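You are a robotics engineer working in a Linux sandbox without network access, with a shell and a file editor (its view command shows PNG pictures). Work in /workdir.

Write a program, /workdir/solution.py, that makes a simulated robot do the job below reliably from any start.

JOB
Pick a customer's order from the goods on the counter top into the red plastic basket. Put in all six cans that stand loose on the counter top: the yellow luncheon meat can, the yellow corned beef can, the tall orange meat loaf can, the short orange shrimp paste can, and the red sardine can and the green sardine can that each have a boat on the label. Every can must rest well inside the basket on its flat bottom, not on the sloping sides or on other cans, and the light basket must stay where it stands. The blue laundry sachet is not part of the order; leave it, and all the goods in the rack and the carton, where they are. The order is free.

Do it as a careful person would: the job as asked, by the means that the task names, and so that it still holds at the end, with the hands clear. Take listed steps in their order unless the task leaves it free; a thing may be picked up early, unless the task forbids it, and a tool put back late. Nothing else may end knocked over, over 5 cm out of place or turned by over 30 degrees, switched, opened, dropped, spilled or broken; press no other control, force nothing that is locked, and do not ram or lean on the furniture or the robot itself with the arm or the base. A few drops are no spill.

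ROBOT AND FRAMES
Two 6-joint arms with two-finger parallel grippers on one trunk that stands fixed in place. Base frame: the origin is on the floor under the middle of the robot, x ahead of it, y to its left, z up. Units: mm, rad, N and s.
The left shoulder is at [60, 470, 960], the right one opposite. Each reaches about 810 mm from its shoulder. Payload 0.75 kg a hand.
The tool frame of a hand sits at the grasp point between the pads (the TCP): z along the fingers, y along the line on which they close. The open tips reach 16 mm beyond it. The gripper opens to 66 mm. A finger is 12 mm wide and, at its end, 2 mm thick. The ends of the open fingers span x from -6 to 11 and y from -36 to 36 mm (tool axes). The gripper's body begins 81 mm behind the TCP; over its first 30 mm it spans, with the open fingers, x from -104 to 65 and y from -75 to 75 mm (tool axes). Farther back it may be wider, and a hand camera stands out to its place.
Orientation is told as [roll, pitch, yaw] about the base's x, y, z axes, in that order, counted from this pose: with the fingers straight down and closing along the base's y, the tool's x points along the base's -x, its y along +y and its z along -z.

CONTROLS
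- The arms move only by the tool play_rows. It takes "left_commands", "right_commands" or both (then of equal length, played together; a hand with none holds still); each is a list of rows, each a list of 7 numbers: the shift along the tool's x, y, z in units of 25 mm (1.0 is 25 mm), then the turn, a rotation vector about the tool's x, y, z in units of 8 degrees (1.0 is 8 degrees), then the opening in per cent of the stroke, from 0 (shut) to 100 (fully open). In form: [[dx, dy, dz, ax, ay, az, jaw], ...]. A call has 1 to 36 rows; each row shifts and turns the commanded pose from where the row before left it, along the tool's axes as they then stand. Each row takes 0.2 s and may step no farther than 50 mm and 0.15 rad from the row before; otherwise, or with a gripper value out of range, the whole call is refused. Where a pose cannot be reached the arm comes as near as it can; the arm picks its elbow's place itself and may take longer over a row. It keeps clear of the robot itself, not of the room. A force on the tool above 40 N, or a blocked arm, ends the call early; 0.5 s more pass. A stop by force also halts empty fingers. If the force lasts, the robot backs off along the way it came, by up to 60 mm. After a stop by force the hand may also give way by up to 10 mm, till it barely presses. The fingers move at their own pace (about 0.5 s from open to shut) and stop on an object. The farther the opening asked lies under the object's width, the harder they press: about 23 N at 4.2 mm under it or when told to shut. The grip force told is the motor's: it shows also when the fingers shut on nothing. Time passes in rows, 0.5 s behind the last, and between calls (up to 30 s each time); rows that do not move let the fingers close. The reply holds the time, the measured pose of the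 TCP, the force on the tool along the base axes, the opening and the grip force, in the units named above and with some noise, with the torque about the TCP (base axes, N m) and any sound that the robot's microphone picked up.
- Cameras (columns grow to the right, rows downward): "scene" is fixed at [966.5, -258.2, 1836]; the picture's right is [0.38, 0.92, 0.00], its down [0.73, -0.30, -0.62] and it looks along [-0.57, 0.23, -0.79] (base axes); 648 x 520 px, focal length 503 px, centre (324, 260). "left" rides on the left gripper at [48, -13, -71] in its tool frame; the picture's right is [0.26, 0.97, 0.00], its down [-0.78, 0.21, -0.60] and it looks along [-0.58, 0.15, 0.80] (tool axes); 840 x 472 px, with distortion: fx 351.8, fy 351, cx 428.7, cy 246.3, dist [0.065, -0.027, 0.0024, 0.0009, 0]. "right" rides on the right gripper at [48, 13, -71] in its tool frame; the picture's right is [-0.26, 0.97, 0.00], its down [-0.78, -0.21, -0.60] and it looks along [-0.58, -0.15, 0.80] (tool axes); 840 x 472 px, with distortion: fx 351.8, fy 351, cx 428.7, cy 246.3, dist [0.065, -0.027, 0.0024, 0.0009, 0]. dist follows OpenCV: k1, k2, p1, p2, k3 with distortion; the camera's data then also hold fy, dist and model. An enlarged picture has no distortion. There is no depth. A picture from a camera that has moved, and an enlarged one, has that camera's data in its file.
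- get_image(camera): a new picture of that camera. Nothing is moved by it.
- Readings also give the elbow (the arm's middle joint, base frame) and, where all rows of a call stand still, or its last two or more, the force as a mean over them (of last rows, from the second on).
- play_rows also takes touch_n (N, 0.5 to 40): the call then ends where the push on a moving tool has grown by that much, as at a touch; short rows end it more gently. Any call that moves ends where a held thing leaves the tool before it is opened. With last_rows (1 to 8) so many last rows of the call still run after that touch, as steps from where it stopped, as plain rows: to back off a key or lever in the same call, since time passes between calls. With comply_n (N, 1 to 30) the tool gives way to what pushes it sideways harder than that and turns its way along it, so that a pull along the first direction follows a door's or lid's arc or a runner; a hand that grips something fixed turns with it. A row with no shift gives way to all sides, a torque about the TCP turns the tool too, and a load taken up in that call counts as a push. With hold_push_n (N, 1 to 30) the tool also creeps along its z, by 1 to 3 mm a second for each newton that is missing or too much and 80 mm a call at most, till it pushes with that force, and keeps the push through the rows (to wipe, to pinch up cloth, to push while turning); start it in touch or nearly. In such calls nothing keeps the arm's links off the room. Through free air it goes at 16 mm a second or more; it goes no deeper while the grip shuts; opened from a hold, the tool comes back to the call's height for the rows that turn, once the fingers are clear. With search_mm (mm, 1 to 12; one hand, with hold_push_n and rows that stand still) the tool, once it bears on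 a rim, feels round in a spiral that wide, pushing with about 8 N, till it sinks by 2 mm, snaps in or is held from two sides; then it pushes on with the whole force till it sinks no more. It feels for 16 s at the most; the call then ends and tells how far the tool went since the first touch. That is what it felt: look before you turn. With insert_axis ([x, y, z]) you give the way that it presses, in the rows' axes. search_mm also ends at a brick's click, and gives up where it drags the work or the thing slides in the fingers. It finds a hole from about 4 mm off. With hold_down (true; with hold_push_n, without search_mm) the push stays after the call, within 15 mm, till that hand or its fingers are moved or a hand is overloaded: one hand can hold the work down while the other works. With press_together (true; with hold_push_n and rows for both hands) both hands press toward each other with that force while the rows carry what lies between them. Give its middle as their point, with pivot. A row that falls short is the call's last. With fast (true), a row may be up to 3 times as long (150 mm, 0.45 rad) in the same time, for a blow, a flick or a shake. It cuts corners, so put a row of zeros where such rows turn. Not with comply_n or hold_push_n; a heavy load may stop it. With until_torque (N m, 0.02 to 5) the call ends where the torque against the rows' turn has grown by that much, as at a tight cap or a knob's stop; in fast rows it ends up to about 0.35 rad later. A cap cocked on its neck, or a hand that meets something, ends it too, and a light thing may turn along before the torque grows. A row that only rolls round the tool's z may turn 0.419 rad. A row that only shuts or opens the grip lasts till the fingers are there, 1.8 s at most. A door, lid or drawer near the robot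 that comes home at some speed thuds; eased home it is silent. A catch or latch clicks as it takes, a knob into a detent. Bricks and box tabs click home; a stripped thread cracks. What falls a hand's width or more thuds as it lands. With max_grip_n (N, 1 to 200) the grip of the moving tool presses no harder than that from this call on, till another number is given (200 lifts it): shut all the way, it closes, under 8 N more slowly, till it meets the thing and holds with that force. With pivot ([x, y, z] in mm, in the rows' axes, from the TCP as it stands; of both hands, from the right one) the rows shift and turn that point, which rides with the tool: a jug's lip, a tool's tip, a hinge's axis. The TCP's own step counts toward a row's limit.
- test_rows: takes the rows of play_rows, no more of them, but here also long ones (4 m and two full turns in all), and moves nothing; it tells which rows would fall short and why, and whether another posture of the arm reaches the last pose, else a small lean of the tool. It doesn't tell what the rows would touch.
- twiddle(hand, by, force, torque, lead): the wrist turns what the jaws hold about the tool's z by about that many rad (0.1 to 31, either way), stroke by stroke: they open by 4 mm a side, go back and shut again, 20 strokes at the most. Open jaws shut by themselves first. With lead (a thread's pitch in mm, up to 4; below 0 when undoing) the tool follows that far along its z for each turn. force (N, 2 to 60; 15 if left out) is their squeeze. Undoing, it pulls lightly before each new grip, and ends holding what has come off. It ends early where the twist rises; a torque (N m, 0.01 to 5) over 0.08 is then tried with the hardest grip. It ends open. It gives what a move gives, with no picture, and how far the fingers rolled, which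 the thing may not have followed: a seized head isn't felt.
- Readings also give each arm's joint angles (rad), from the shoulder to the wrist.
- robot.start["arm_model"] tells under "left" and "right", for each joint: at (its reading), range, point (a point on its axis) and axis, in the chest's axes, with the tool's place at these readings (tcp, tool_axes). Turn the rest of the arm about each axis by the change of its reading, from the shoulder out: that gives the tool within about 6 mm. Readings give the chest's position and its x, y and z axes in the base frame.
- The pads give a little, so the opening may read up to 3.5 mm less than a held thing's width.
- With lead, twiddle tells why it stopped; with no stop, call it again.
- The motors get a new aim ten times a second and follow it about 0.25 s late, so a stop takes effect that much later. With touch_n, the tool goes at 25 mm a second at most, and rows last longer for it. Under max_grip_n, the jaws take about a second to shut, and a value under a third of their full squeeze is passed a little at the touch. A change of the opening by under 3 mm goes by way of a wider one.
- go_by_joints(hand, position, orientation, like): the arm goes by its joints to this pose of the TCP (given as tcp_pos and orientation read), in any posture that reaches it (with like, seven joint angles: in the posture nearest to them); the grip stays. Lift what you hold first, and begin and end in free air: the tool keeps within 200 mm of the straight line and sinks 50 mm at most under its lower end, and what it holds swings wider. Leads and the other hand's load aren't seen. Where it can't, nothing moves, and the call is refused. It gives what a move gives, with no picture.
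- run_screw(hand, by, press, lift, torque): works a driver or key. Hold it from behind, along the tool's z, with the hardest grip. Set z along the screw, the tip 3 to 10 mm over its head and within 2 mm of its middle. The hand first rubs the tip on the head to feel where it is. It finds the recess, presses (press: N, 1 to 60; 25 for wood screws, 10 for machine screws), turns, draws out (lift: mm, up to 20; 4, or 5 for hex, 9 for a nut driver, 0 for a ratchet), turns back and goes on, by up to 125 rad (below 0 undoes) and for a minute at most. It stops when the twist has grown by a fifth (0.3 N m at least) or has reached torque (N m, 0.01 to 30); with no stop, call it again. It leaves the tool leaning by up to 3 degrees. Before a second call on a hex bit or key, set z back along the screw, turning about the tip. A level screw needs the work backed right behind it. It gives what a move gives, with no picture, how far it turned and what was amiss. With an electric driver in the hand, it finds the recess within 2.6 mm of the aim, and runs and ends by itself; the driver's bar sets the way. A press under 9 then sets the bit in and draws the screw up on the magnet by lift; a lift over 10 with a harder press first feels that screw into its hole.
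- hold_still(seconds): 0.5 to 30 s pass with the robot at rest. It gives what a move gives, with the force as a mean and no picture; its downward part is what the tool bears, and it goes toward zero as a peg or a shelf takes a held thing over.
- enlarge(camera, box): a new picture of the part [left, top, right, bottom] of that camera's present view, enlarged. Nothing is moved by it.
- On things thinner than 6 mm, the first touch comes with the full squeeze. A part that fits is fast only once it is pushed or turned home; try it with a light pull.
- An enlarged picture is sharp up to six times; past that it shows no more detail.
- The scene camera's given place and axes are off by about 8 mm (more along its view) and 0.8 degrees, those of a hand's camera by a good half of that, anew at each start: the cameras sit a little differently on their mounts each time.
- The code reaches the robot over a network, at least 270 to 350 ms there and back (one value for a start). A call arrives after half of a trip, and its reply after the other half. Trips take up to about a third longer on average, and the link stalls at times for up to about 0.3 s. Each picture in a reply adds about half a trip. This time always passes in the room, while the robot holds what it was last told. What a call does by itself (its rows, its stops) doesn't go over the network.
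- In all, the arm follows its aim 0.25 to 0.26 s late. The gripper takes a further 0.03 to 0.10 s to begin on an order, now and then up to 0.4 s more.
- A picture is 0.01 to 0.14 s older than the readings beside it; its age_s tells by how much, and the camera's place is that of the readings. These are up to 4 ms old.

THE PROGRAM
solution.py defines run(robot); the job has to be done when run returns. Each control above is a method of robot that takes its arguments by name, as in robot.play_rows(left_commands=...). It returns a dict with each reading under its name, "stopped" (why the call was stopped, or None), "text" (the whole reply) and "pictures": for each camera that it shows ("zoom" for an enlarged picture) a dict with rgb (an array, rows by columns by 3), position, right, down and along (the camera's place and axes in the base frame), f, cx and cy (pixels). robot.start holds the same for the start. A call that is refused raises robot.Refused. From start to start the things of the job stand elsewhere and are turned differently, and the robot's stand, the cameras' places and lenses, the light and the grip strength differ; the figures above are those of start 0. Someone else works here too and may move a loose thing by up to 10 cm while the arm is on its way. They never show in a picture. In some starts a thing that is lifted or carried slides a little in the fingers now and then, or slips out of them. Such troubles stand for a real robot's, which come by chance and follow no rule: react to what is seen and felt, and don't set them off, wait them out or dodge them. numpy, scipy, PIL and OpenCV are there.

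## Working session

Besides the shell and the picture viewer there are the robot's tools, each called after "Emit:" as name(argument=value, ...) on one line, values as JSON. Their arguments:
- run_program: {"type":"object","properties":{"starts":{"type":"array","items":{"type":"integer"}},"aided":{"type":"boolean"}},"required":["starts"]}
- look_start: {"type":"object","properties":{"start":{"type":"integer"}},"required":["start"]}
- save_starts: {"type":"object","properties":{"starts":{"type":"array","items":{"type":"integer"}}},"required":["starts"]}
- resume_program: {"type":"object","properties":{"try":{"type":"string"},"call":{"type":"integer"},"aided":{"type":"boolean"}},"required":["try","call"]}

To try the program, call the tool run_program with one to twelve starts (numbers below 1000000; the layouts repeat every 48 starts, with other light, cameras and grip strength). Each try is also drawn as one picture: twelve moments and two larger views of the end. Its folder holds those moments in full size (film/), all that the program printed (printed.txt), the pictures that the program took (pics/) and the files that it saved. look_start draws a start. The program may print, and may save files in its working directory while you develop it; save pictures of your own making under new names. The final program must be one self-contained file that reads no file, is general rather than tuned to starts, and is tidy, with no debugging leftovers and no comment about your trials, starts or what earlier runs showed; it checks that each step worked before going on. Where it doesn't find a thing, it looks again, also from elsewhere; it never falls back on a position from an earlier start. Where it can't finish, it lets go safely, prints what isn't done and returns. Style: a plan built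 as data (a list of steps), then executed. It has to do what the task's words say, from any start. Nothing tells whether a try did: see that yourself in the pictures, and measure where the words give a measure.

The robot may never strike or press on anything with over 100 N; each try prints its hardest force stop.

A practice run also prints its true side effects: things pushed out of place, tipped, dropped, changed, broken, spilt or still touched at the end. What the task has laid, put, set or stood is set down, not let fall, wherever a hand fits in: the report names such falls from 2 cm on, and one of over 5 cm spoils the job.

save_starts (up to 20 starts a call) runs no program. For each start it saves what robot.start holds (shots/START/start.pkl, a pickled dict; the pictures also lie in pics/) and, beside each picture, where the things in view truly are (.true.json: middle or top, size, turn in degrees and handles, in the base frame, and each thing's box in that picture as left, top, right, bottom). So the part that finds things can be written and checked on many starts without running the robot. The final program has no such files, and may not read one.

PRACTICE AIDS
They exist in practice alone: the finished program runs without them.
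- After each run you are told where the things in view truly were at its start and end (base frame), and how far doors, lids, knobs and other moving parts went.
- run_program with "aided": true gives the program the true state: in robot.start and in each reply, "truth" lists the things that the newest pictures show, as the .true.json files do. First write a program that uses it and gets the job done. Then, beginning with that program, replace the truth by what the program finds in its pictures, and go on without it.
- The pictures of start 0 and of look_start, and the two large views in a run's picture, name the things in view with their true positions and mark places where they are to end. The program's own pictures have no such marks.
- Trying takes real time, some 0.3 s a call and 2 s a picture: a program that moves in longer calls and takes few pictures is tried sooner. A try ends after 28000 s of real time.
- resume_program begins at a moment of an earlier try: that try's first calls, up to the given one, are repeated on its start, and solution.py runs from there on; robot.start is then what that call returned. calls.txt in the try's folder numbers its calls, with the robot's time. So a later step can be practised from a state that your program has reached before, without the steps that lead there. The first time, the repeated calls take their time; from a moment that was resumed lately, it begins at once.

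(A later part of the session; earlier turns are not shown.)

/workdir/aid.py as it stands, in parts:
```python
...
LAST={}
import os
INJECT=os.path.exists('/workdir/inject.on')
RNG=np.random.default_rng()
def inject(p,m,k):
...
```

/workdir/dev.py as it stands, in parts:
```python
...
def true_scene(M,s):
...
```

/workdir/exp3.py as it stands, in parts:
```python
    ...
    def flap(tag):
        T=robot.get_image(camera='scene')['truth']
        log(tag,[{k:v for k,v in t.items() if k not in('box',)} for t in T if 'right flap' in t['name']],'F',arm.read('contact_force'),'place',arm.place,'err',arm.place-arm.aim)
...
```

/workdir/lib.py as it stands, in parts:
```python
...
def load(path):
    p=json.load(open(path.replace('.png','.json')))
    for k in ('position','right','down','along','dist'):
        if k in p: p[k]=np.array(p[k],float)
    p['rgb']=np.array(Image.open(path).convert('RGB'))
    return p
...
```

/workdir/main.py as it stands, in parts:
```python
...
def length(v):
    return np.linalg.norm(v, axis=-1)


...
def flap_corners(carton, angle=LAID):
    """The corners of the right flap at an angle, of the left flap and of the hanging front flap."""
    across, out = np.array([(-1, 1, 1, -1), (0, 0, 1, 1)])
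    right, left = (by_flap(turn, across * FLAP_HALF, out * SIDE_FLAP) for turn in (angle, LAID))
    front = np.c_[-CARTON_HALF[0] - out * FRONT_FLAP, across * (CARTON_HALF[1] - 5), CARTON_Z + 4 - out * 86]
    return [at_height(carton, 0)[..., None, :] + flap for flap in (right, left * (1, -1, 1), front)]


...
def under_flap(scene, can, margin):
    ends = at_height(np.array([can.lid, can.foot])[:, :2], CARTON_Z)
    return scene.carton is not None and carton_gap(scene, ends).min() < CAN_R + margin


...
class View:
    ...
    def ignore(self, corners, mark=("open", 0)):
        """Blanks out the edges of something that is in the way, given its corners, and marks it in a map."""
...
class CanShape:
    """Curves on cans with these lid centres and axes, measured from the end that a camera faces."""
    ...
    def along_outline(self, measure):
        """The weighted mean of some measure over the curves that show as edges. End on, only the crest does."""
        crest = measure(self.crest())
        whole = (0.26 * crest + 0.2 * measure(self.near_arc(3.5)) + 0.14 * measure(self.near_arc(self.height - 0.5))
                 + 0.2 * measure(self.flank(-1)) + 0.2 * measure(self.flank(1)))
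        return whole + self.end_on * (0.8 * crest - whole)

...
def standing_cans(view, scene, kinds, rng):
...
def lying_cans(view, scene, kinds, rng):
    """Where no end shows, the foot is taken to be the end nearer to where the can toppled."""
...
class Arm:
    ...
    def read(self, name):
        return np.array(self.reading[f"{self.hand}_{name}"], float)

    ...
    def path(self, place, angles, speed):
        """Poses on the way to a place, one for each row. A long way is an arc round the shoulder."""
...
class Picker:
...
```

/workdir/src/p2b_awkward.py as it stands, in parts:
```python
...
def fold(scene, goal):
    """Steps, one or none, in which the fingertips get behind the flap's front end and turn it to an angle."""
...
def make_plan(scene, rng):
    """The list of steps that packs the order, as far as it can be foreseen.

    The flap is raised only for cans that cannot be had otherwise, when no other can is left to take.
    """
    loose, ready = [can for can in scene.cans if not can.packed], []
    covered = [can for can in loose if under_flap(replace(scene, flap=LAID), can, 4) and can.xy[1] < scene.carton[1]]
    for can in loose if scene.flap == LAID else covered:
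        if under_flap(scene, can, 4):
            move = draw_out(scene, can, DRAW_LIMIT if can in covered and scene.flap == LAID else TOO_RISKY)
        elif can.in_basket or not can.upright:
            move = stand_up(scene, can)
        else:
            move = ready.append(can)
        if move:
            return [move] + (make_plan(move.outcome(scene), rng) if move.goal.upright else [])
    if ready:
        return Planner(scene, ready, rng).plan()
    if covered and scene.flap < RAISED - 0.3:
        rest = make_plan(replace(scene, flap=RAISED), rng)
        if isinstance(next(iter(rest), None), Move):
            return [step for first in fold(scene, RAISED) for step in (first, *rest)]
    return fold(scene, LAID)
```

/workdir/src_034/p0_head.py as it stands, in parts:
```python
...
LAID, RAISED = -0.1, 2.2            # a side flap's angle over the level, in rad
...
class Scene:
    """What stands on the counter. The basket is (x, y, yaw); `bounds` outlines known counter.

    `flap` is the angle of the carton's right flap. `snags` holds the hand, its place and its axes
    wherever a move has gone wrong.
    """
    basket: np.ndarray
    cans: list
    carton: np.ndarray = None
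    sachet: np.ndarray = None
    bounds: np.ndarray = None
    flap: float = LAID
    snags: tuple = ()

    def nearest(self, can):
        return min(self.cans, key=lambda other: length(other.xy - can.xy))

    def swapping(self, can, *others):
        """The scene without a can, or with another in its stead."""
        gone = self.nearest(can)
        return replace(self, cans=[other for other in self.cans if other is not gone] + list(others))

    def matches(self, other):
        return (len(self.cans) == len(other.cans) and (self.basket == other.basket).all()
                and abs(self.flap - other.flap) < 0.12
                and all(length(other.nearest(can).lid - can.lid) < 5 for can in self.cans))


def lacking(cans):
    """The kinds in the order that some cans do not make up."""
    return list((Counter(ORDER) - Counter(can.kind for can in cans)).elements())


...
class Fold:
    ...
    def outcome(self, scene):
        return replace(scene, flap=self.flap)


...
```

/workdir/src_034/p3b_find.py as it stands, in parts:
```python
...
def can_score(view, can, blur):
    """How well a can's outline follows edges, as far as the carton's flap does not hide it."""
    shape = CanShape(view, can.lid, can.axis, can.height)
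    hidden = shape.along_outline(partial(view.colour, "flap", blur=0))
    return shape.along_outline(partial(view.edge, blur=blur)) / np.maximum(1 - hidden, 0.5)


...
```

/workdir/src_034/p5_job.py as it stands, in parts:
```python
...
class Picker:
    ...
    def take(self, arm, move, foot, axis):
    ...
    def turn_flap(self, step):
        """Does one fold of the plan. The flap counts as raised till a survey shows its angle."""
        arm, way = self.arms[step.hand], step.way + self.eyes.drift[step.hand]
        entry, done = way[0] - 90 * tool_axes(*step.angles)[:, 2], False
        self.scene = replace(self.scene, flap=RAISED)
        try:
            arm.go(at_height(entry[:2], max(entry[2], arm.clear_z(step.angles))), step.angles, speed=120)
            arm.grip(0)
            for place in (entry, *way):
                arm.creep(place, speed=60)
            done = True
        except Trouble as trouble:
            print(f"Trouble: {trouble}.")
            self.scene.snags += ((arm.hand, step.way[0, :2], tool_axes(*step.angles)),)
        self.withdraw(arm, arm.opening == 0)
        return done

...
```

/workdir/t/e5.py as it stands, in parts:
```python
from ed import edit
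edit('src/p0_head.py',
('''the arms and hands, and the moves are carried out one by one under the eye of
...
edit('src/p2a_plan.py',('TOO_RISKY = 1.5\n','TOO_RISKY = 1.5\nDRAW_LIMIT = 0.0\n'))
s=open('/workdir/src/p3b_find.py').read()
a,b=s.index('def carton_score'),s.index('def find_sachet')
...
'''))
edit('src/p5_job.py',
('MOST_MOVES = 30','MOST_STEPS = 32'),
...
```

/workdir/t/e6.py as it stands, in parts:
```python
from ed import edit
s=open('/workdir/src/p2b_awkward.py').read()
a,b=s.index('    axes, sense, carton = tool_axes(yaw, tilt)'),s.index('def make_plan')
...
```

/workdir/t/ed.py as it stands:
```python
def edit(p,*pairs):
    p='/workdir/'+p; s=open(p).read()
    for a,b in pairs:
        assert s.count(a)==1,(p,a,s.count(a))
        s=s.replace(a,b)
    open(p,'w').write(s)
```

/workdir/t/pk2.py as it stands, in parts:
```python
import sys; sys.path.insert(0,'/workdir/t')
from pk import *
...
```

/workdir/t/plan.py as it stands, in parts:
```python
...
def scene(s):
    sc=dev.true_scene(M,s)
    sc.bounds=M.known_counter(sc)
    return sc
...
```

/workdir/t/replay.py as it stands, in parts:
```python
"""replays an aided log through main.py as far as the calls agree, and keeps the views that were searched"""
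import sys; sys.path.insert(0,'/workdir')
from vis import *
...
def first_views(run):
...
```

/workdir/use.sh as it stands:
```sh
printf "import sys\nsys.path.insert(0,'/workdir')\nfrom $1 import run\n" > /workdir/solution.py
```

```bash
cd /workdir/t; cat > phantom.py <<'E'
import sys; sys.path.insert(0,'/workdir'); sys.path.insert(0,'/workdir/t')
from replay import *
from functools import partial
def scorer(floor):
    def can_score(view, can, blur):
        shape = M.CanShape(view, can.lid, can.axis, can.height)
        hidden = shape.along_outline(partial(view.colour, "flap", blur=0))
        return shape.along_outline(partial(view.edge, blur=blur)) / np.maximum(1 - hidden, floor)
    return can_score
for run in sys.argv[1:]:
    s=int(run.split('start')[1])
    try: V,sc=first_views('runs/'+run)
    except Exception as e: print(run,'fail',repr(e)); continue
    if sc.carton is None: print(run,'no carton'); continue
    T=dev.true_scene(M,s); keep=M.can_score
    for v in V:
        v.ignore(M.flap_corners(sc.carton)[0],('flap',1)); out=[]
        for floor in (.5,.3):
            M.can_score=scorer(floor)
            S=list(M.standing_cans(v,sc,set(M.ORDER),rng))+list(M.lying_cans(v,sc,{'red'},rng))
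            hid=lambda c:M.CanShape(v,c.lid,c.axis,c.height).along_outline(partial(v.colour,'flap',blur=0))
            ph=sorted([x for x in S if hid(x.can)>.4 and min(M.length(x.can.xy-c.xy) for c in T.cans)>20],key=lambda x:-x.score)[:2]
            tr=sorted([x for x in S if hid(x.can)>.4 and min(M.length(x.can.xy-c.xy) for c in T.cans)<=20],key=lambda x:-x.score)[:1]
            f=lambda L:[(x.can.kind,x.can.upright,x.can.xy.round().tolist(),round(float(x.score),2)) for x in L]
            out.append('%.1f ph %s true %s'%(floor,f(ph),f(tr)))
        print(run,v.file,'\n    '+'\n    '.join(out),flush=True)
    M.can_score=keep
E
ls ../runs/*/log.pkl | cut -d/ -f3 | awk -F'start' '$2<48' | tail -45 | tr '\n' ' '; timeout 550 python phantom.py 034_start47 034_start45 034_start43 034_start7 025_start28 025_start32 024_start29 024_start30 024_start33 024_start35 023_start24 023_start25 023_start26 023_start27 023_start31
```

```text
015_start17 015_start19 015_start4 015_start5 015_start6 015_start8 016_start4 018_start0 018_start1 018_start10 018_start12 018_start14 018_start15 018_start3 018_start7 020_start15 020_start34 022_start15 022_start16 022_start17 022_start18 022_start19 022_start21 022_start22 022_start23 023_start17 023_start19 023_start24 023_start25 023_start26 023_start27 023_start28 023_start31 024_start28 024_start29 024_start30 024_start32 024_start33 024_start35 025_start28 025_start32 034_start43 034_start45 034_start47 034_start7 034_start47 034_zoom.png 
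    0.5 ph [('red', True, [642.0, 233.0], 0.42), ('red', False, [675.0, 226.0], 0.33)] true []
    0.3 ph [('red', True, [642.0, 233.0], 0.6), ('red', True, [655.0, 248.0], 0.42)] true []
034_start47 037_left.png 
    0.5 ph [('red', True, [609.0, 244.0], 0.27), ('yellow', True, [653.0, 251.0], 0.22)] true [('red', True, [624.0, 218.0], 0.32)]
    0.3 ph [('red', True, [612.0, 243.0], 0.34), ('yellow', True, [654.0, 250.0], 0.34)] true [('red', True, [624.0, 218.0], 0.49)]
034_start47 043_left.png 
    0.5 ph [('orange', True, [597.0, 258.0], 0.39), ('red', True, [597.0, 258.0], 0.25)] true [('red', True, [626.0, 212.0], 0.5)]
    0.3 ph [('orange', True, [597.0, 258.0], 0.39), ('red', True, [597.0, 258.0], 0.25)] true [('red', True, [626.0, 212.0], 0.77)]
034_start45 034_zoom.png 
    0.5 ph [('red', True, [670.0, 268.0], 0.53), ('short', True, [670.0, 277.0], 0.38)] true [('red', True, [669.0, 251.0], 0.79)]
    0.3 ph [('red', True, [670.0, 268.0], 0.67), ('yellow', True, [670.0, 268.0], 0.43)] true [('red', True, [669.0, 251.0], 0.79)]
034_start43 034_zoom.png 
    0.5 ph [('red', False, [595.0, 246.0], 0.17)] true [('red', True, [602.0, 229.0], 0.58)]
    0.3 ph [('red', False, [595.0, 246.0], 0.17)] true [('red', True, [602.0, 229.0], 0.88)]
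034_start43 037_left.png 
    0.5 ph [('red', True, [586.0, 248.0], 0.39), ('orange', True, [657.0, 257.0], 0.29)] true [('red', True, [605.0, 229.0], 0.53)]
    0.3 ph [('orange', True, [661.0, 256.0], 0.44), ('orange', True, [682.0, 256.0], 0.42)] true [('red', True, [604.0, 229.0], 0.81)]
034_start7 034_zoom.png 
    0.5 ph [('red', True, [589.0, 210.0], 0.69), ('red', True, [606.0, 225.0], 0.46)] true []
    0.3 ph [('red', True, [589.0, 210.0], 0.69), ('red', True, [606.0, 225.0], 0.55)] true []
025_start28 fail UnboundLocalError("cannot access local variable 'sc' where it is not associated with a value")
025_start32 fail UnboundLocalError("cannot access local variable 'sc' where it is not associated with a value")
024_start29 fail UnboundLocalError("cannot access local variable 'sc' where it is not associated with a value")
024_start30 fail UnboundLocalError("cannot access local variable 'sc' where it is not associated with a value")
024_start33 fail UnboundLocalError("cannot access local variable 'sc' where it is not associated with a value")
024_start35 fail UnboundLocalError("cannot access local variable 'sc' where it is not associated with a value")
023_start24 fail UnboundLocalError("cannot access local variable 'sc' where it is not associated with a value")
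023_start25 fail UnboundLocalError("cannot access local variable 'sc' where it is not associated with a value")
023_start26 fail UnboundLocalError("cannot access local variable 'sc' where it is not associated with a value")
023_start27 fail UnboundLocalError("cannot access local variable 'sc' where it is not associated with a value")
023_start31 fail UnboundLocalError("cannot access local variable 'sc' where it is not associated with a value")
```

```bash
cd /workdir/t; python - <<'E'
from ed import edit
edit('src/p3b_find.py',("/ np.maximum(1 - hidden, 0.5)","/ np.maximum(1 - hidden, 0.35)"))
edit('src/p0_head.py',
('''    `flap` is the angle of the carton's right flap. `snags` holds the hand, its place and its axes
    wherever a move has gone wrong.
''','''    `flap` is the angle of the carton's right flap; once it has been `lifted`, what lies under it is known.
    `snags` holds the hand, its place and its axes wherever a move has gone wrong.
'''),
("    flap: float = LAID\n    snags","    flap: float = LAID\n    lifted: bool = False\n    snags"),
("        return replace(scene, flap=self.flap)","        return replace(scene, flap=self.flap, lifted=True)"))
edit('src/p2b_awkward.py',
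('''    The flap is raised only for cans that cannot be had otherwise, when no other can is left to take.
''','''    The flap is raised only for cans that cannot be had or found otherwise, when no other can is left to take.
'''),
('''    return fold(scene, LAID)
''','''    if lacking(scene.cans) and scene.carton is not None and not scene.lifted:
        return fold(scene, RAISED)
    return fold(scene, LAID)
'''))
edit('src/p5_job.py',("        self.scene = replace(self.scene, flap=RAISED)\n","        self.scene = replace(self.scene, flap=RAISED, lifted=True)\n"))
E
cd ..; sh build.sh; cat t/d46.py; cd t; timeout 550 python d46.py 3 7 34 15 43 45 47
```

```text
from plan import *
dev.CARTON[45]=(705,450)
for s in map(int,sys.argv[1:]):
    sc=scene(s); can=[c for c in sc.cans if c.kind=='red'][0]
    for lim in (0.25,0.5,1.5):
        m=M.draw_out(sc,can,lim); print(s,'draw',lim,m and (np.degrees(m.pick),m.depth,m.shy,m.goal.xy))
        if m: break
    M.DRAW_LIMIT=0
    P=M.make_plan(sc,np.random.default_rng(0))
    for m in P: sc=m.outcome(sc)
    for k in range(2):
      t=time.time(); P=M.make_plan(sc,np.random.default_rng(0)); print('  %.1fs'%(time.time()-t))
      for m in P:
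        if isinstance(m,M.Move):
            print('   ',m.hand,desc(m.can),np.degrees(m.pick),'->',desc(m.goal),np.degrees(m.place),m.depth,'cost %.2f'%M.counter_cost(sc,m.can.xy,87.5).min())
        else: print('    fold',m.hand,m.flap,np.degrees(m.angles),m.way[[0,1,5,-1]].round().tolist(),'cost',M.slanting_cost(sc,m.way[:1],M.tool_axes(*m.angles)[None],920,0).round(3)[0,0])
        sc=m.outcome(sc)
3 draw 0.25 (array([ 0., 51.,  0.]), np.float64(54.0), np.float64(0.0), array([563., 143.]))
  21.4s
    fold left 2.2 [ 0. 68.  0.] [[621.0, 187.0, 983.0], [621.0, 185.0, 1012.0], [621.0, 185.0, 1072.0], [621.0, 257.0, 1095.0]] cost 0.035
    left red[635, 143] [ 0. 53.  0.] -> red[365, 55] [-40.  53.   0.] 14.0 cost 0.03
    right red[365, 55] [50. 28.  0.] -> red[547, -96]P [10. 28.  0.] 14.0 cost 0.00
  7.2s
    fold left -0.1 [-20.  60.   0.] [[622.0, 313.0, 1074.0], [622.0, 290.0, 1091.0], [622.0, 202.0, 1105.0], [622.0, 157.0, 1037.0]] cost 0.003
7 draw 0.25 (array([-10.,  63.,  -0.]), np.float64(36.0), np.float64(0.0), array([510. , 200.1]))
  22.4s
    fold left 2.2 [10. 68.  0.] [[570.0, 249.0, 984.0], [570.0, 246.0, 1013.0], [570.0, 236.0, 1066.0], [570.0, 304.0, 1095.0]] cost 0.021
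    left red[573, 189] [-10.  28.   0.] -> red[320, -50] [-60.  28.   0.] 14.0 cost 0.01
    right red[320, -50] [60. 10.  0.] -> red[470, -94]P [40. 10.  0.] 14.0 cost 0.00
  13.4s
    fold left -0.1 [-20.  52.   0.] [[573.0, 363.0, 1076.0], [573.0, 339.0, 1093.0], [573.0, 252.0, 1107.0], [573.0, 206.0, 1039.0]] cost 0.004
34 draw 0.25 (array([-10.,  51.,   0.]), np.float64(54.0), np.float64(0.0), array([565.9, 198.7]))
  22.4s
    fold left 2.2 [10. 68.  0.] [[620.0, 249.0, 984.0], [620.0, 246.0, 1013.0], [620.0, 236.0, 1066.0], [620.0, 304.0, 1095.0]] cost 0.021
    left red[621, 189] [-20.  28.   0.] -> red[388, -8]P [-60.  28.   0.] 14.0 cost 0.01
  13.1s
    fold left -0.1 [-20.  52.   0.] [[623.0, 363.0, 1076.0], [623.0, 339.0, 1093.0], [623.0, 252.0, 1107.0], [623.0, 206.0, 1039.0]] cost 0.004
15 draw 0.25 None
15 draw 0.5 None
15 draw 1.5 None
  19.4s
    fold left 2.2 [ 0. 68.  0.] [[571.0, 196.0, 979.0], [571.0, 193.0, 1008.0], [571.0, 225.0, 1090.0], [571.0, 307.0, 1095.0]] cost 0.006
    left red[646, 200] [20. 53.  0.] -> red[305, -185] [-40.  53.   0.] 14.0 cost 0.05
    right red[305, -185] [50. 10.  0.] -> red[334, -40]P [10. 10.  0.] 14.0 cost 0.00
  11.1s
    fold left -0.1 [-20.  52.   0.] [[574.0, 363.0, 1076.0], [574.0, 339.0, 1093.0], [574.0, 252.0, 1107.0], [574.0, 206.0, 1039.0]] cost 0.004
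43 draw 0.25 None
43 draw 0.5 None
43 draw 1.5 (array([10., 57.,  0.]), np.float64(24.0), np.float64(10.0), array([512.5, 207.3]))
  26.2s
    fold left 2.2 [ 0. 60.  0.] [[565.0, 194.0, 993.0], [565.0, 193.0, 1010.0], [565.0, 225.0, 1092.0], [565.0, 307.0, 1097.0]] cost 0.045
    left red[607, 224] [30. 53.  0.] -> red[290, -200] [-70.  53.   0.] 14.0 cost 0.08
    right red[290, -200] [50. 20.  0.] -> red[380, 1]P [30. 20.  0.] 14.0 cost 0.00
  9.8s
    fold left -0.1 [-20.  52.   0.] [[573.0, 363.0, 1076.0], [573.0, 339.0, 1093.0], [573.0, 252.0, 1107.0], [573.0, 206.0, 1039.0]] cost 0.004
45 draw 0.25 None
45 draw 0.5 None
45 draw 1.5 (array([-5., 57.,  0.]), np.float64(54.0), np.float64(10.0), array([565.4, 257.4]))
  20.7s
    fold left 2.2 [ 0. 60.  0.] [[621.0, 289.0, 973.0], [621.0, 285.0, 1014.0], [621.0, 285.0, 1074.0], [621.0, 357.0, 1097.0]] cost 0.011
    left red[661, 249] [10. 41.  0.] -> red[515, 250] [-30.  41.   0.] 14.0 cost 0.02
    left red[515, 250] [-30.  10.   0.] -> red[328, 75]P [ 0. 10.  0.] 14.0 cost 0.00
  9.8s
    fold left -0.1 [-20.  52.   0.] [[623.0, 413.0, 1076.0], [623.0, 389.0, 1093.0], [623.0, 302.0, 1107.0], [623.0, 256.0, 1039.0]] cost 0.004
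47 draw 0.25 None
47 draw 0.5 None
47 draw 1.5 None
  15.1s
    fold left 2.2 [-10.  60.   0.] [[571.0, 226.0, 984.0], [571.0, 223.0, 1012.0], [571.0, 234.0, 1080.0], [571.0, 309.0, 1097.0]] cost 0.06
    left red[625, 216] [10. 28.  0.] -> red[449, 57]P [ 0. 28.  0.] 14.0 cost 0.47
  11.9s
    fold left -0.1 [-20.  52.   0.] [[573.0, 363.0, 1076.0], [573.0, 339.0, 1093.0], [573.0, 252.0, 1107.0], [573.0, 206.0, 1039.0]] cost 0.004
```

```bash
cd /workdir; python - <<'E'
s=open('aid.py').read()
s=s.replace("""LAST={}
import os
""","""    if os.path.exists('/workdir/blind.on'):
        _search=M.Picker.search
        def blind(p,view,sightings,phantoms=()):
            _search(p,view,sightings,phantoms)
            if p.scene.flap==M.LAID: sightings[:]=[x for x in sightings if not M.under_flap(p.scene,x.can,4)]
        M.Picker.search=blind
LAST={}
import os
""")
open('aid.py','w').write(s)
E
ls *.on 2>/dev/null; sh use.sh aid; cat solution.py
```

```text
import sys
sys.path.insert(0,'/workdir')
from aid import run
```

Emit:
run_program(starts=[95,93,111,99,82], aided=true)

```text
start 95: the program ran to its end; ended at 676 s after 313 calls; force stops 0; side effects: none; picture: runs/035_start95/film.png
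truly, at the start (base frame, mm): shrimp paste can middle [635.0, -186.0, 947.0], turned -177.0 degrees; plastic basket middle [530.0, 57.0, 963.0], turned -178.0 degrees; luncheon meat can middle [353.0, 243.0, 964.0], turned 122.0 degrees; boat-label sardine can middle [393.0, -183.0, 964.0], turned 15.0 degrees; boat-label sardine can middle [625.0, 216.0, 964.0], turned 85.0 degrees; corned beef can middle [373.0, 378.0, 964.0], turned 25.0 degrees; meat loaf can middle [486.0, -298.0, 964.0], turned 176.0 degrees; red basket handle middle [528.0, 121.0, 1010.0], turned to -0.0 degrees (shut 0.0, open 180.0); price card middle [580.0, -350.0, 920.0], turned -82.0 degrees; sardine carton front flap middle [543.0, 400.0, 983.0], turned to 248.0 degrees (shut 0.0, open 252.0); sardine carton right flap middle [655.0, 229.0, 1017.0], turned to 186.0 degrees (shut 0.0, open 194.0)
truly, at the end (base frame, mm): shrimp paste can middle [565.0, 12.0, 950.0], turned 143.0 degrees; plastic basket middle [531.0, 58.0, 963.0], turned -178.0 degrees; luncheon meat can middle [561.0, 92.0, 967.0], turned 141.0 degrees; boat-label sardine can middle [492.0, 18.0, 967.0], turned 45.0 degrees; boat-label sardine can middle [445.0, 63.0, 967.0], turned 65.0 degrees; corned beef can middle [618.0, 56.0, 967.0], turned 35.0 degrees; meat loaf can middle [500.0, 106.0, 967.0], turned -135.0 degrees; cloth drawer middle [398.0, -141.0, 848.0], slid to 0.0 (shut 0.0, open 280.0); card drawer middle [398.0, 432.0, 848.0], slid to 0.0 (shut 0.0, open 280.0)
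truly, parts that move: red basket handle turns from 0 (shut) to 180 (open) degrees: -0 at the start, -0 to -0 on the way, -0 at the end; sardine carton front flap turns from 0 (shut) to 252 (open) degrees: 248 at the start, 248 to 248.1 on the way, 248.1 at the end; sardine carton right flap turns from 0 (shut) to 194 (open) degrees: 186 at the start, 52.6 to 186.7 on the way, 186.7 at the end; cloth drawer slides from 0 (shut) to 280 (open) mm: 0 at the start, 0 to 0 on the way, 0 at the end; sardine carton left flap turns from 0 (shut) to 194 (open) degrees: 186 at the start, 186 to 186.1 on the way, 186.1 at the end; sardine carton back flap turns from 0 (shut) to 196 (open) degrees: 192 at the start, 192 to 192.2 on the way, 192.2 at the end; card drawer slides from 0 (shut) to 280 (open) mm: 0 at the start, 0 to 0 on the way, 0 at the end

start 93: the program ran to its end; ended at 773 s after 322 calls; force stops 0; side effects: none; picture: runs/035_start93/film.png
truly, at the start (base frame, mm): shrimp paste can middle [530.0, -145.0, 947.0], turned 101.0 degrees; plastic basket middle [412.0, 81.0, 963.0], turned 8.0 degrees; luncheon meat can middle [338.0, 326.0, 964.0], turned 130.0 degrees; boat-label sardine can middle [412.0, -246.0, 964.0], turned 138.0 degrees; boat-label sardine can middle [661.0, 249.0, 964.0], turned -63.0 degrees; corned beef can middle [428.0, 491.0, 964.0], turned -116.0 degrees; meat loaf can middle [528.0, -306.0, 964.0], turned 90.0 degrees; red basket handle middle [421.0, 17.0, 1010.0], turned to -0.0 degrees (shut 0.0, open 180.0); price card middle [630.0, -300.0, 920.0], turned -82.0 degrees; sardine carton front flap middle [593.0, 450.0, 983.0], turned to 248.0 degrees (shut 0.0, open 252.0)
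truly, at the end (base frame, mm): shrimp paste can middle [396.0, 119.0, 950.0], turned 165.0 degrees; plastic basket middle [413.0, 82.0, 963.0], turned 8.0 degrees; luncheon meat can middle [493.0, 69.0, 967.0], turned 100.0 degrees; boat-label sardine can middle [457.0, 126.0, 967.0], turned 169.0 degrees; boat-label sardine can middle [677.0, 279.0, 971.0], turned -49.0 degrees; corned beef can middle [438.0, 37.0, 967.0], turned -123.0 degrees; meat loaf can middle [367.0, 39.0, 967.0], turned 139.0 degrees; red basket handle middle [422.0, 19.0, 1010.0], turned to -0.0 degrees (shut 0.0, open 180.0)
truly, parts that move: red basket handle turns from 0 (shut) to 180 (open) degrees: -0 at the start, -0 to -0 on the way, -0 at the end; sardine carton front flap turns from 0 (shut) to 252 (open) degrees: 248 at the start, 248 to 248.1 on the way, 248.1 at the end; sardine carton right flap turns from 0 (shut) to 194 (open) degrees: 186 at the start, 62.9 to 186 on the way, 178.1 at the end; cloth drawer slides from 0 (shut) to 280 (open) mm: 0 at the start, 0 to 0 on the way, 0 at the end; card drawer slides from 0 (shut) to 280 (open) mm: 0 at the start, 0 to 0 on the way, 0 at the end; sardine carton left flap turns from 0 (shut) to 194 (open) degrees: 186 at the start, 186 to 186.1 on the way, 186.1 at the end; sardine carton back flap turns from 0 (shut) to 196 (open) degrees: 192.1 at the start, 192.1 to 192.2 on the way, 192.2 at the end
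Trouble: the can slipped out of the fingers.
Not done: the red can could not be stood in the basket.

start 111: the program ran to its end; ended at 928 s after 414 calls; force stops 1, the hardest at 40 N; side effects: none; picture: runs/035_start111/film.png
truly, at the start (base frame, mm): shrimp paste can middle [465.0, -233.0, 947.0], turned -80.0 degrees; plastic basket middle [415.0, -16.0, 963.0], turned -163.0 degrees; luncheon meat can middle [298.0, 189.0, 964.0], turned 32.0 degrees; boat-label sardine can middle [313.0, -217.0, 964.0], turned -91.0 degrees; boat-label sardine can middle [646.0, 200.0, 964.0], turned -13.0 degrees; corned beef can middle [343.0, 348.0, 964.0], turned 44.0 degrees; meat loaf can middle [346.0, -339.0, 964.0], turned 4.0 degrees; sardine carton front flap middle [543.0, 400.0, 983.0], turned to 248.0 degrees (shut 0.0, open 252.0); card drawer middle [398.0, 432.0, 848.0], slid to 0.0 (shut 0.0, open 280.0); fish-label sardine can middle [598.0, 487.0, 968.0], turned -92.0 degrees; price card middle [580.0, -350.0, 920.0], turned -82.0 degrees; sardine carton left flap middle [655.0, 571.0, 1017.0], turned to 186.0 degrees (shut 0.0, open 194.0); fish-label sardine can middle [655.0, 487.0, 968.0], turned -163.0 degrees; fish-label sardine can middle [655.0, 429.0, 968.0], turned 19.0 degrees; fish-label sardine can middle [655.0, 371.0, 968.0], turned 2.0 degrees; sardine carton middle [655.0, 400.0, 970.0], turned -90.0 degrees
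truly, at the end (base frame, mm): shrimp paste can middle [436.0, 42.0, 950.0], turned -95.0 degrees; plastic basket middle [416.0, -15.0, 963.0], turned -163.0 degrees; luncheon meat can middle [373.0, 11.0, 967.0], turned 24.0 degrees; boat-label sardine can middle [463.0, -36.0, 967.0], turned -111.0 degrees; boat-label sardine can middle [336.0, -44.0, 967.0], turned -77.0 degrees; corned beef can middle [402.0, -64.0, 967.0], turned -6.0 degrees; meat loaf can middle [495.0, 16.0, 967.0], turned 4.0 degrees; red basket handle middle [397.0, 46.0, 1010.0], turned to -0.0 degrees (shut 0.0, open 180.0); cloth drawer middle [398.0, -141.0, 848.0], slid to 0.0 (shut 0.0, open 280.0)
truly, parts that move: sardine carton front flap turns from 0 (shut) to 252 (open) degrees: 248 at the start, 248 to 248.1 on the way, 248.1 at the end; card drawer slides from 0 (shut) to 280 (open) mm: 0 at the start, 0 to 0 on the way, 0 at the end; sardine carton left flap turns from 0 (shut) to 194 (open) degrees: 186 at the start, 186 to 186.1 on the way, 186.1 at the end; red basket handle turns from 0 (shut) to 180 (open) degrees: -0 at the start, -0 to -0 on the way, -0 at the end; cloth drawer slides from 0 (shut) to 280 (open) mm: 0 at the start, 0 to 0 on the way, 0 at the end; sardine carton right flap turns from 0 (shut) to 194 (open) degrees: 186 at the start, 56.3 to 186 on the way, 185.3 at the end; sardine carton back flap turns from 0 (shut) to 196 (open) degrees: 192.1 at the start, 192.1 to 192.2 on the way, 192.2 at the end
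Trouble: the can slipped out of the fingers.
Trouble: the can slipped out of the fingers.
Trouble: the fingers missed the red can.

start 99: the program ran to its end; ended at 565 s after 281 calls; force stops 2, the hardest at 40 N; side effects: none; picture: runs/035_start99/film.png
truly, at the start (base frame, mm): shrimp paste can middle [603.0, -293.0, 947.0], turned -141.0 degrees; plastic basket middle [529.0, -63.0, 963.0], turned -15.0 degrees; luncheon meat can middle [355.0, 187.0, 964.0], turned -34.0 degrees; boat-label sardine can middle [422.0, -262.0, 964.0], turned -103.0 degrees; boat-label sardine can middle [635.0, 143.0, 964.0], turned 110.0 degrees; corned beef can middle [448.0, 369.0, 964.0], turned -52.0 degrees; meat loaf can middle [505.0, -368.0, 964.0], turned -103.0 degrees; sardine carton front flap middle [593.0, 350.0, 983.0], turned to 248.0 degrees (shut 0.0, open 252.0); card drawer middle [448.0, 382.0, 848.0], slid to 0.0 (shut 0.0, open 280.0); fish-label sardine can middle [648.0, 437.0, 968.0], turned -92.0 degrees; sardine carton left flap middle [705.0, 521.0, 1017.0], turned to 186.0 degrees (shut 0.0, open 194.0)
truly, at the end (base frame, mm): shrimp paste can middle [583.0, -31.0, 950.0], turned -70.0 degrees; plastic basket middle [529.0, -62.0, 963.0], turned -14.0 degrees; luncheon meat can middle [611.0, -95.0, 967.0], turned -104.0 degrees; boat-label sardine can middle [475.0, -91.0, 967.0], turned -92.0 degrees; boat-label sardine can middle [522.0, -14.0, 967.0], turned 70.0 degrees; corned beef can middle [450.0, -28.0, 967.0], turned -82.0 degrees; meat loaf can middle [543.0, -90.0, 967.0], turned -73.0 degrees
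truly, parts that move: sardine carton front flap turns from 0 (shut) to 252 (open) degrees: 248 at the start, 248 to 248 on the way, 248 at the end; card drawer slides from 0 (shut) to 280 (open) mm: 0 at the start, 0 to 0 on the way, 0 at the end; sardine carton left flap turns from 0 (shut) to 194 (open) degrees: 186 at the start, 186 to 186 on the way, 186 at the end; red basket handle turns from 0 (shut) to 180 (open) degrees: -0 at the start, -0 to -0 on the way, -0 at the end; sardine carton right flap turns from 0 (shut) to 194 (open) degrees: 186 at the start, 186 to 186 on the way, 186 at the end; cloth drawer slides from 0 (shut) to 280 (open) mm: 0 at the start, 0 to 0 on the way, 0 at the end

start 82: the program ran to its end; ended at 530 s after 247 calls; force stops 1, the hardest at 40 N; side effects: none; picture: runs/035_start82/film.png
truly, at the start (base frame, mm): shrimp paste can middle [473.0, -285.0, 947.0], turned -18.0 degrees; plastic basket middle [418.0, 1.0, 963.0], turned 68.0 degrees; luncheon meat can middle [438.0, 317.0, 964.0], turned 70.0 degrees; boat-label sardine can middle [360.0, -212.0, 964.0], turned 15.0 degrees; boat-label sardine can middle [621.0, 189.0, 964.0], turned -56.0 degrees; corned beef can middle [538.0, 426.0, 964.0], turned -92.0 degrees; meat loaf can middle [452.0, -429.0, 964.0], turned -90.0 degrees; red basket handle middle [478.0, -23.0, 1010.0], turned to -0.0 degrees (shut 0.0, open 180.0); price card middle [630.0, -350.0, 920.0], turned -82.0 degrees
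truly, at the end (base frame, mm): shrimp paste can middle [395.0, 54.0, 950.0], turned 32.0 degrees; plastic basket middle [418.0, 1.0, 963.0], turned 68.0 degrees; luncheon meat can middle [468.0, 6.0, 967.0], turned 20.0 degrees; boat-label sardine can middle [437.0, -54.0, 967.0], turned -5.0 degrees; boat-label sardine can middle [379.0, -80.0, 967.0], turned -127.0 degrees; corned beef can middle [382.0, -12.0, 967.0], turned -152.0 degrees; meat loaf can middle [459.0, 75.0, 967.0], turned -50.0 degrees
truly, parts that move: red basket handle turns from 0 (shut) to 180 (open) degrees: -0 at the start, -0 to -0 on the way, -0 at the end; sardine carton right flap turns from 0 (shut) to 194 (open) degrees: 186 at the start, 186 to 186 on the way, 186 at the end; sardine carton front flap turns from 0 (shut) to 252 (open) degrees: 248 at the start, 248 to 248 on the way, 248 at the end; cloth drawer slides from 0 (shut) to 280 (open) mm: 0 at the start, 0 to 0 on the way, 0 at the end; card drawer slides from 0 (shut) to 280 (open) mm: 0 at the start, 0 to 0 on the way, 0 at the end; sardine carton back flap turns from 0 (shut) to 196 (open) degrees: 192 at the start, 192 to 192 on the way, 192 at the end; sardine carton left flap turns from 0 (shut) to 194 (open) degrees: 186 at the start, 186 to 186 on the way, 186 at the end
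```

```bash
cd /workdir; grep -v '^   l' runs/035_start93/notes.txt | tail -40 | cut -c1-260; echo; grep -A25 -m1 FOLD runs/035_start93/notes.txt | cut -c1-260
```

```text
PLAN 181 cpu169 [('fold', 2.2), ('l', 'red', 'red[500, 250]'), ('l', 'red', 'red[338, 93]P')]
FOLD 181 left 2.2 [ 0. 60.  0.] [623.9 284.1 973.1] [ 623.9  352.3 1096.9] true flap -6.0 deg, pivot [705.0, 326.0, 1022.0] (call 170)
   shut 183 w 0.0 F [-9.4  4.3 -1.9]
  look_at 202 [415.5  77.9] left
  look_at 206 [415.5  77.9] right
   flap seen 120.3 alone [131.8, 119.2, 118.0] true flap 117.1 deg, pivot [705.0, 326.0, 1022.0] (call 204)
SURVEY 210 t454 cpu178 orange[368, 38]P e1; yellow[439, 35]P e2; yellow[495, 65]P e4; red[666, 242] e8; green[460, 124]P e4; short[398, 118]P e3 | scores [1.04, 0.95, 0.92, 0.91, 0.83, 0.66]
MOVE 210 t454 left red[666, 245] [10. 47.  0.] -> red[500, 250] [-30.  47.   0.] depth 14.0 0.0  
   shut 222 w 52.8 F [ 1.6 -0.8  5.7]
   STOP 223 stopped in row 7 (left hand): the held thing left the tool; the commanded pose is now the measured one []
!! 224 Trouble: the can slipped out of the fingers.
   open 224 place [ 672.3  251.6 1037.2] err [ 0.1 -0.6 -6.4] F [-9.4  5.3 -3. ]
  look_at 232 [415.5  77.9] left
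  look_at 236 [415.5  77.9] right
   flap seen 120.3 alone [126.1, 119.2, 118.0] true flap 117.1 deg, pivot [705.0, 326.0, 1022.0] (call 234)
  look_at 240 [672.3 251.6] None
  look_at 244 [415.5  77.9] None
  look_at 248 [380.  50.] None
  look_at 252 [380. 300.] None
  look_at 256 [ 380. -200.] None
  look_at 260 [380. 550.] None
  look_at 264 [ 380. -450.] None
  look_at 268 [600.  50.] None
  look_at 272 [600. 300.] None
  look_at 276 [ 600. -200.] None
  look_at 280 [600. 550.] None
  look_at 284 [ 600. -450.] None
SURVEY 288 t683 cpu253 orange[368, 38]P e1; yellow[439, 35]P e2; yellow[495, 65]P e4; green[460, 124]P e4; short[398, 118]P e3 | scores [1.04, 0.95, 0.92, 0.83, 0.66]
PLAN 288 cpu263 [('fold', -0.1)]
FOLD 288 left -0.1 [-10.  60.   0.] [ 624.1  401.6 1082.3] [ 624.1  250.  1036.7] true flap 117.1 deg, pivot [705.0, 326.0, 1022.0] (call 282)
   shut 290 w 0.3 F [-9.3  2.3 -3.6]
  look_at 310 [415.5  77.9] left
  look_at 314 [415.5  77.9] right
   flap seen -5.7 alone [-5.7, -5.7, -5.7] true flap 1.9 deg, pivot [705.0, 326.0, 1022.0] (call 312)
  look_at 318 [679.4 277.5] None
SURVEY 322 t773 cpu282 orange[368, 38]P e1; yellow[439, 35]P e2; yellow[495, 65]P e4; green[460, 124]P e4; short[398, 118]P e3; red[732, 300] e59 TILT36 | scores [1.04, 0.95, 0.92, 0.83, 0.66, 0.64]
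PLAN 322 cpu308 [('fold', -0.1)]
PLAN 322 cpu308 []
END t773 calls 322 cpu 308 [('short', 24.4, 0, 923.0), ('yellow', 9.2, 0, 923.0), ('green', 15.5, 0, 923.0), ('red', -241.1, 36, 914.0), ('yellow', 14.6, 0, 923.0), ('orange', 15.8, 0, 923.0)]
!! 322 Not done: the red can could not be stood in the basket.

FOLD 181 left 2.2 [ 0. 60.  0.] [623.9 284.1 973.1] [ 623.9  352.3 1096.9] true flap -6.0 deg, pivot [705.0, 326.0, 1022.0] (call 170)
   shut 183 w 0.0 F [-9.4  4.3 -1.9]
  look_at 202 [415.5  77.9] left
  look_at 206 [415.5  77.9] right
   flap seen 120.3 alone [131.8, 119.2, 118.0] true flap 117.1 deg, pivot [705.0, 326.0, 1022.0] (call 204)
SURVEY 210 t454 cpu178 orange[368, 38]P e1; yellow[439, 35]P e2; yellow[495, 65]P e4; red[666, 242] e8; green[460, 124]P e4; short[398, 118]P e3 | scores [1.04, 0.95, 0.92, 0.91, 0.83, 0.66]
MOVE 210 t454 left red[666, 245] [10. 47.  0.] -> red[500, 250] [-30.  47.   0.] depth 14.0 0.0  
   loc 212 d11 clear 0.66 moved [ 2.9  3.2 -0.3] lid-tcp [112.5   5.6 -96.8] err [-0.6 -1.5 -1. ] ('seen-true', array([14.4, -0.8, -0.6]))
   loc 217 d7 clear 0.80 moved [-3.4  2.4  0.7] lid-tcp [ 10.2   4.9 -28.9] err [-1.2 -1.4 -3.9] ('seen-true', array([10.6,  2.4,  0.1]))
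   loc 219 d4 clear 0.80 moved [-0.2 -0.7 -0.4] lid-tcp [ 11.9  -0.7 -33.9] err [-1.7 -1.5  0.1] ('seen-true', array([10.4,  1.7, -0.3]))
   loc 221 d4 clear 0.77 moved [1.  1.3 0.4] lid-tcp [ 0.5  0.9 18.1] err [-1.2 -1.2 -3.5] ('seen-true', array([10.8,  2.5,  0.1]))
   shut 222 w 52.8 F [ 1.6 -0.8  5.7]
   STOP 223 stopped in row 7 (left hand): the held thing left the tool; the commanded pose is now the measured one []
!! 224 Trouble: the can slipped out of the fingers.
   open 224 place [ 672.3  251.6 1037.2] err [ 0.1 -0.6 -6.4] F [-9.4  5.3 -3. ]
  look_at 232 [415.5  77.9] left
  look_at 236 [415.5  77.9] right
   flap seen 120.3 alone [126.1, 119.2, 118.0] true flap 117.1 deg, pivot [705.0, 326.0, 1022.0] (call 234)
  look_at 240 [672.3 251.6] None
  look_at 244 [415.5  77.9] None
  look_at 248 [380.  50.] None
  look_at 252 [380. 300.] None
  look_at 256 [ 380. -200.] None
  look_at 260 [380. 550.] None
  look_at 264 [ 380. -450.] None
  look_at 268 [600.  50.] None
```

View /workdir/runs/035_start93/film.png

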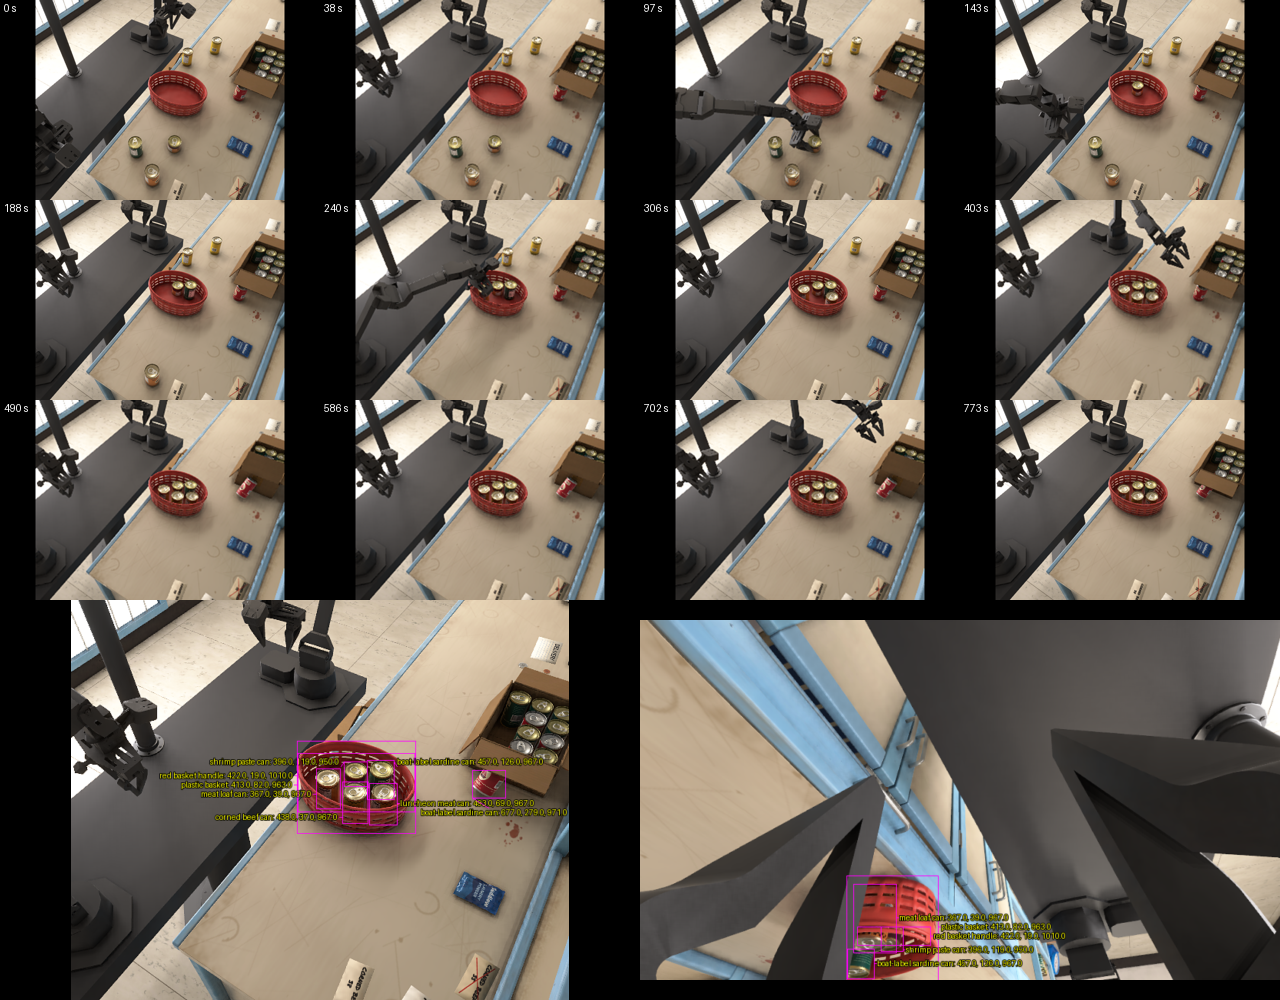

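```bash
cd /workdir; cat > t/slips.py <<'E'
import pickle,glob,numpy as np
np.set_printoptions(suppress=True,precision=0)
n=0;runs=0
for f in sorted(glob.glob('/workdir/runs/*/log.pkl')):
    L=pickle.load(open(f,'rb')); runs+=1
    for i,e in enumerate(L):
        st=e['reply'].get('stopped')
        if st and 'left the tool' in st:
            h='left' if 'left hand' in st else 'right'; p=np.array(e['reply'][h+'_tcp_pos'])
            before={k:t for k,t in L[i-1]['things'].items() if k not in('basket','carton')}
            name=min(before,key=lambda k:np.linalg.norm(np.array(before[k]['centre'][:2])-p[:2]))
            out=None
            for j in range(i+1,min(i+16,len(L))):
                if L[j]['tag']=='survey' and L[j]['call']=='enlarge': out=L[j]['things'][name]
            n+=1; print(f.split('/')[3],e['n'],name,p,'from',np.array(before[name]['centre']),'->',None if out is None else (np.array(out['centre']),out['tilt']))
print(n,runs)
E
python t/slips.py; grep -v '^   l' runs/035_start111/notes.txt | tail -50 | cut -c1-240
```

```text
SURVEY 196 t442 cpu197 red[650, 201] e4; yellow[408, -63]P e6; green[469, -36]P e6; orange[500, 18]P e5; yellow[299, 180] e9; short[441, 40]P e5 | scores [1.02, 1.01, 0.97, 0.94, 0.82, 0.65]
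PLAN 196 cpu211 [('l', 'yellow', 'yellow[379, 11]P')]
MOVE 196 t442 left yellow[299, 180] [-50.  20.   0.] -> yellow[379, 11]P [-60.  20.   0.] depth 14.0 0.0  
   shut 206 w 52.7 F [-2.1 -0.1  7.4]
   open 216 place [377.6  13.  923.5] err [ 3.1 -1.2  7.7] F [ 6.9 -9.  16.1]
SURVEY 226 t510 cpu226 red[650, 201] e4; green[469, -36]P e6; yellow[408, -63]P e6; orange[500, 17]P e6; yellow[378, 10]P e5; short[441, 39]P e5 | scores [1.01, 0.96, 0.94, 0.93, 0.78, 0.65]
PLAN 226 cpu241 [('l', 'red', 'red[320, -200]'), ('r', 'red', 'red[343, -46]P')]
PLAN 226 cpu246 [('fold', 2.2), ('l', 'red', 'red[320, -200]'), ('r', 'red', 'red[343, -46]P')]
FOLD 226 left 2.2 [ 0. 68.  0.] [573.3 193.2 978.8] [ 573.3  304.5 1094.9] true flap -6.0 deg, pivot [655.0, 276.0, 1022.0] (call 215)
   shut 228 w 0.0 F [-7.3  6.9  0.8]
  look_at 247 [420.7 -18.7] left
  look_at 251 [420.7 -18.7] right
   flap seen 122.6 alone [136.4, 9.2, 122.6] true flap 123.7 deg, pivot [659.0, 275.0, 1022.0] (call 249)
SURVEY 255 t594 cpu253 red[649, 199] e3; green[469, -36]P e6; yellow[408, -63]P e6; orange[500, 17]P e6; yellow[378, 10]P e5; short[441, 39]P e5 | scores [1.01, 0.96, 0.94, 0.92, 0.78, 0.65]
MOVE 255 t594 left red[650, 201] [20. 53.  0.] -> red[320, -200] [-50.  53.   0.] depth 14.0 0.0  
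   shut 269 w 49.7 F [-17.2  12.6   0.2]
   open 269 place [658.7 204.9 998. ] err [ 0.5 -0.7 -2.3] F [-17.2  12.6   0.2]
!! 270 Trouble: the fingers missed the red can.
  look_at 279 [420.7 -18.7] left
  look_at 283 [420.7 -18.7] right
   flap seen 123.8 alone [136.4, 12.6, 121.5] true flap 123.7 deg, pivot [659.0, 275.0, 1022.0] (call 281)
SURVEY 287 t658 cpu268 red[650, 198] e3; green[469, -36]P e6; yellow[408, -63]P e6; orange[500, 17]P e5; yellow[378, 10]P e5; short[441, 39]P e5 | scores [1.0, 0.96, 0.94, 0.92, 0.78, 0.65]
PLAN 287 cpu273 [('l', 'red', 'red[305, 115]'), ('r', 'red', 'red[346, -46]P')]
MOVE 287 t658 left red[650, 198] [-10.  35.   0.] -> red[305, 115] [-60.  35.   0.] depth 14.0 0.0  
   shut 297 w 52.7 F [ 4.3 -3.4  8. ]
   STOP 298 stopped in row 8 (left hand): the force on the tool passed its limit at 40 N (the readings are from after the stop); the commanded pose is now the measured one []
   open 307 place [304.7 115.9 921. ] err [ 1.5 -2.3  8.6] F [ 4.3 -3.6 15.2]
  look_at 317 [420.7 -18.7] left
  look_at 321 [420.7 -18.7] right
   flap seen 123.8 alone [136.4, 21.8, 123.8] true flap 123.7 deg, pivot [659.0, 275.0, 1022.0] (call 319)
SURVEY 325 t741 cpu292 green[469, -36]P e6; yellow[408, -63]P e6; orange[500, 17]P e6; red[305, 109] e7; yellow[378, 10]P e5; short[441, 39]P e5 | scores [0.96, 0.94, 0.92, 0.82, 0.8, 0.65]
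PLAN 325 cpu302 [('fold', -0.1)]
FOLD 325 left -0.1 [-20.  52.   0.] [ 576.3  358.5 1079.3] [ 576.3  204.  1038.6] true flap 123.7 deg, pivot [659.0, 275.0, 1022.0] (call 319)
   shut 327 w 0.0 F [-10.3   0.9  -4.4]
  look_at 346 [420.7 -18.7] left
  look_at 350 [420.7 -18.7] right
   flap seen -5.7 alone [-5.7, -5.7, -5.7] true flap -5.3 deg, pivot [659.0, 275.0, 1022.0] (call 348)
SURVEY 354 t809 cpu310 green[469, -36]P e6; yellow[408, -63]P e6; orange[500, 17]P e6; red[305, 109] e7; yellow[378, 10]P e5; short[441, 39]P e5 | scores [0.96, 0.94, 0.93, 0.83, 0.8, 0.65]
PLAN 354 cpu316 [('r', 'red', 'red[365, -260]'), ('r', 'red', 'red[343, -46]P')]
MOVE 354 t809 right red[305, 109] [30. 47.  0.] -> red[365, -260] [30. 47.  0.] depth 14.0 0.0  
   shut 366 w 52.6 F [-1.4  1.5  5.9]
   open 374 place [ 373.3 -263.9  920.8] err [ 3.5 -0.2  9.2] F [-1.  -2.4 15.3]
SURVEY 384 t868 cpu332 green[469, -36]P e6; yellow[408, -63]P e6; orange[500, 17]P e6; red[374, -256] e8; yellow[378, 10]P e5; short[441, 39]P e5 | scores [0.96, 0.94, 0.93, 0.92, 0.79, 0.65]
PLAN 384 cpu337 [('r', 'red', 'red[343, -46]P')]
MOVE 384 t868 right red[374, -256] [30. 10.  0.] -> red[343, -46]P [20. 10.  0.] depth 14.0 0.0  
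   shut 393 w 52.4 F [ 2.  -0.3  8.8]
   open 403 place [348.3 -50.5 925.2] err [-1.7  0.2  5.8] F [11.  17.5  9.9]
SURVEY 414 t925 cpu349 green[469, -36]P e6; red[342, -45]P e6; yellow[408, -63]P e6; orange[500, 17]P e6; yellow[378, 10]P e5; short[441, 39]P e5 | scores [0.96, 0.96, 0.94, 0.93, 0.79, 0.65]
PLAN 414 cpu349 []
END t925 calls 414 cpu 349 [('short', 10.2, 0, 923.0), ('yellow', 21.6, 0, 923.0), ('green', 23.2, 0, 923.0), ('red', 10.7, 0, 923.0), ('yellow', 18.0, 0, 923.0), ('orange', 10.7, 0, 923.0)]Traceback (most recent call last):
  File "/workdir/t/slips.py", line 7, in <module>
    st=e['reply'].get('stopped')
       ~^^^^^^^^^
TypeError: tuple indices must be integers or slices, not str
```

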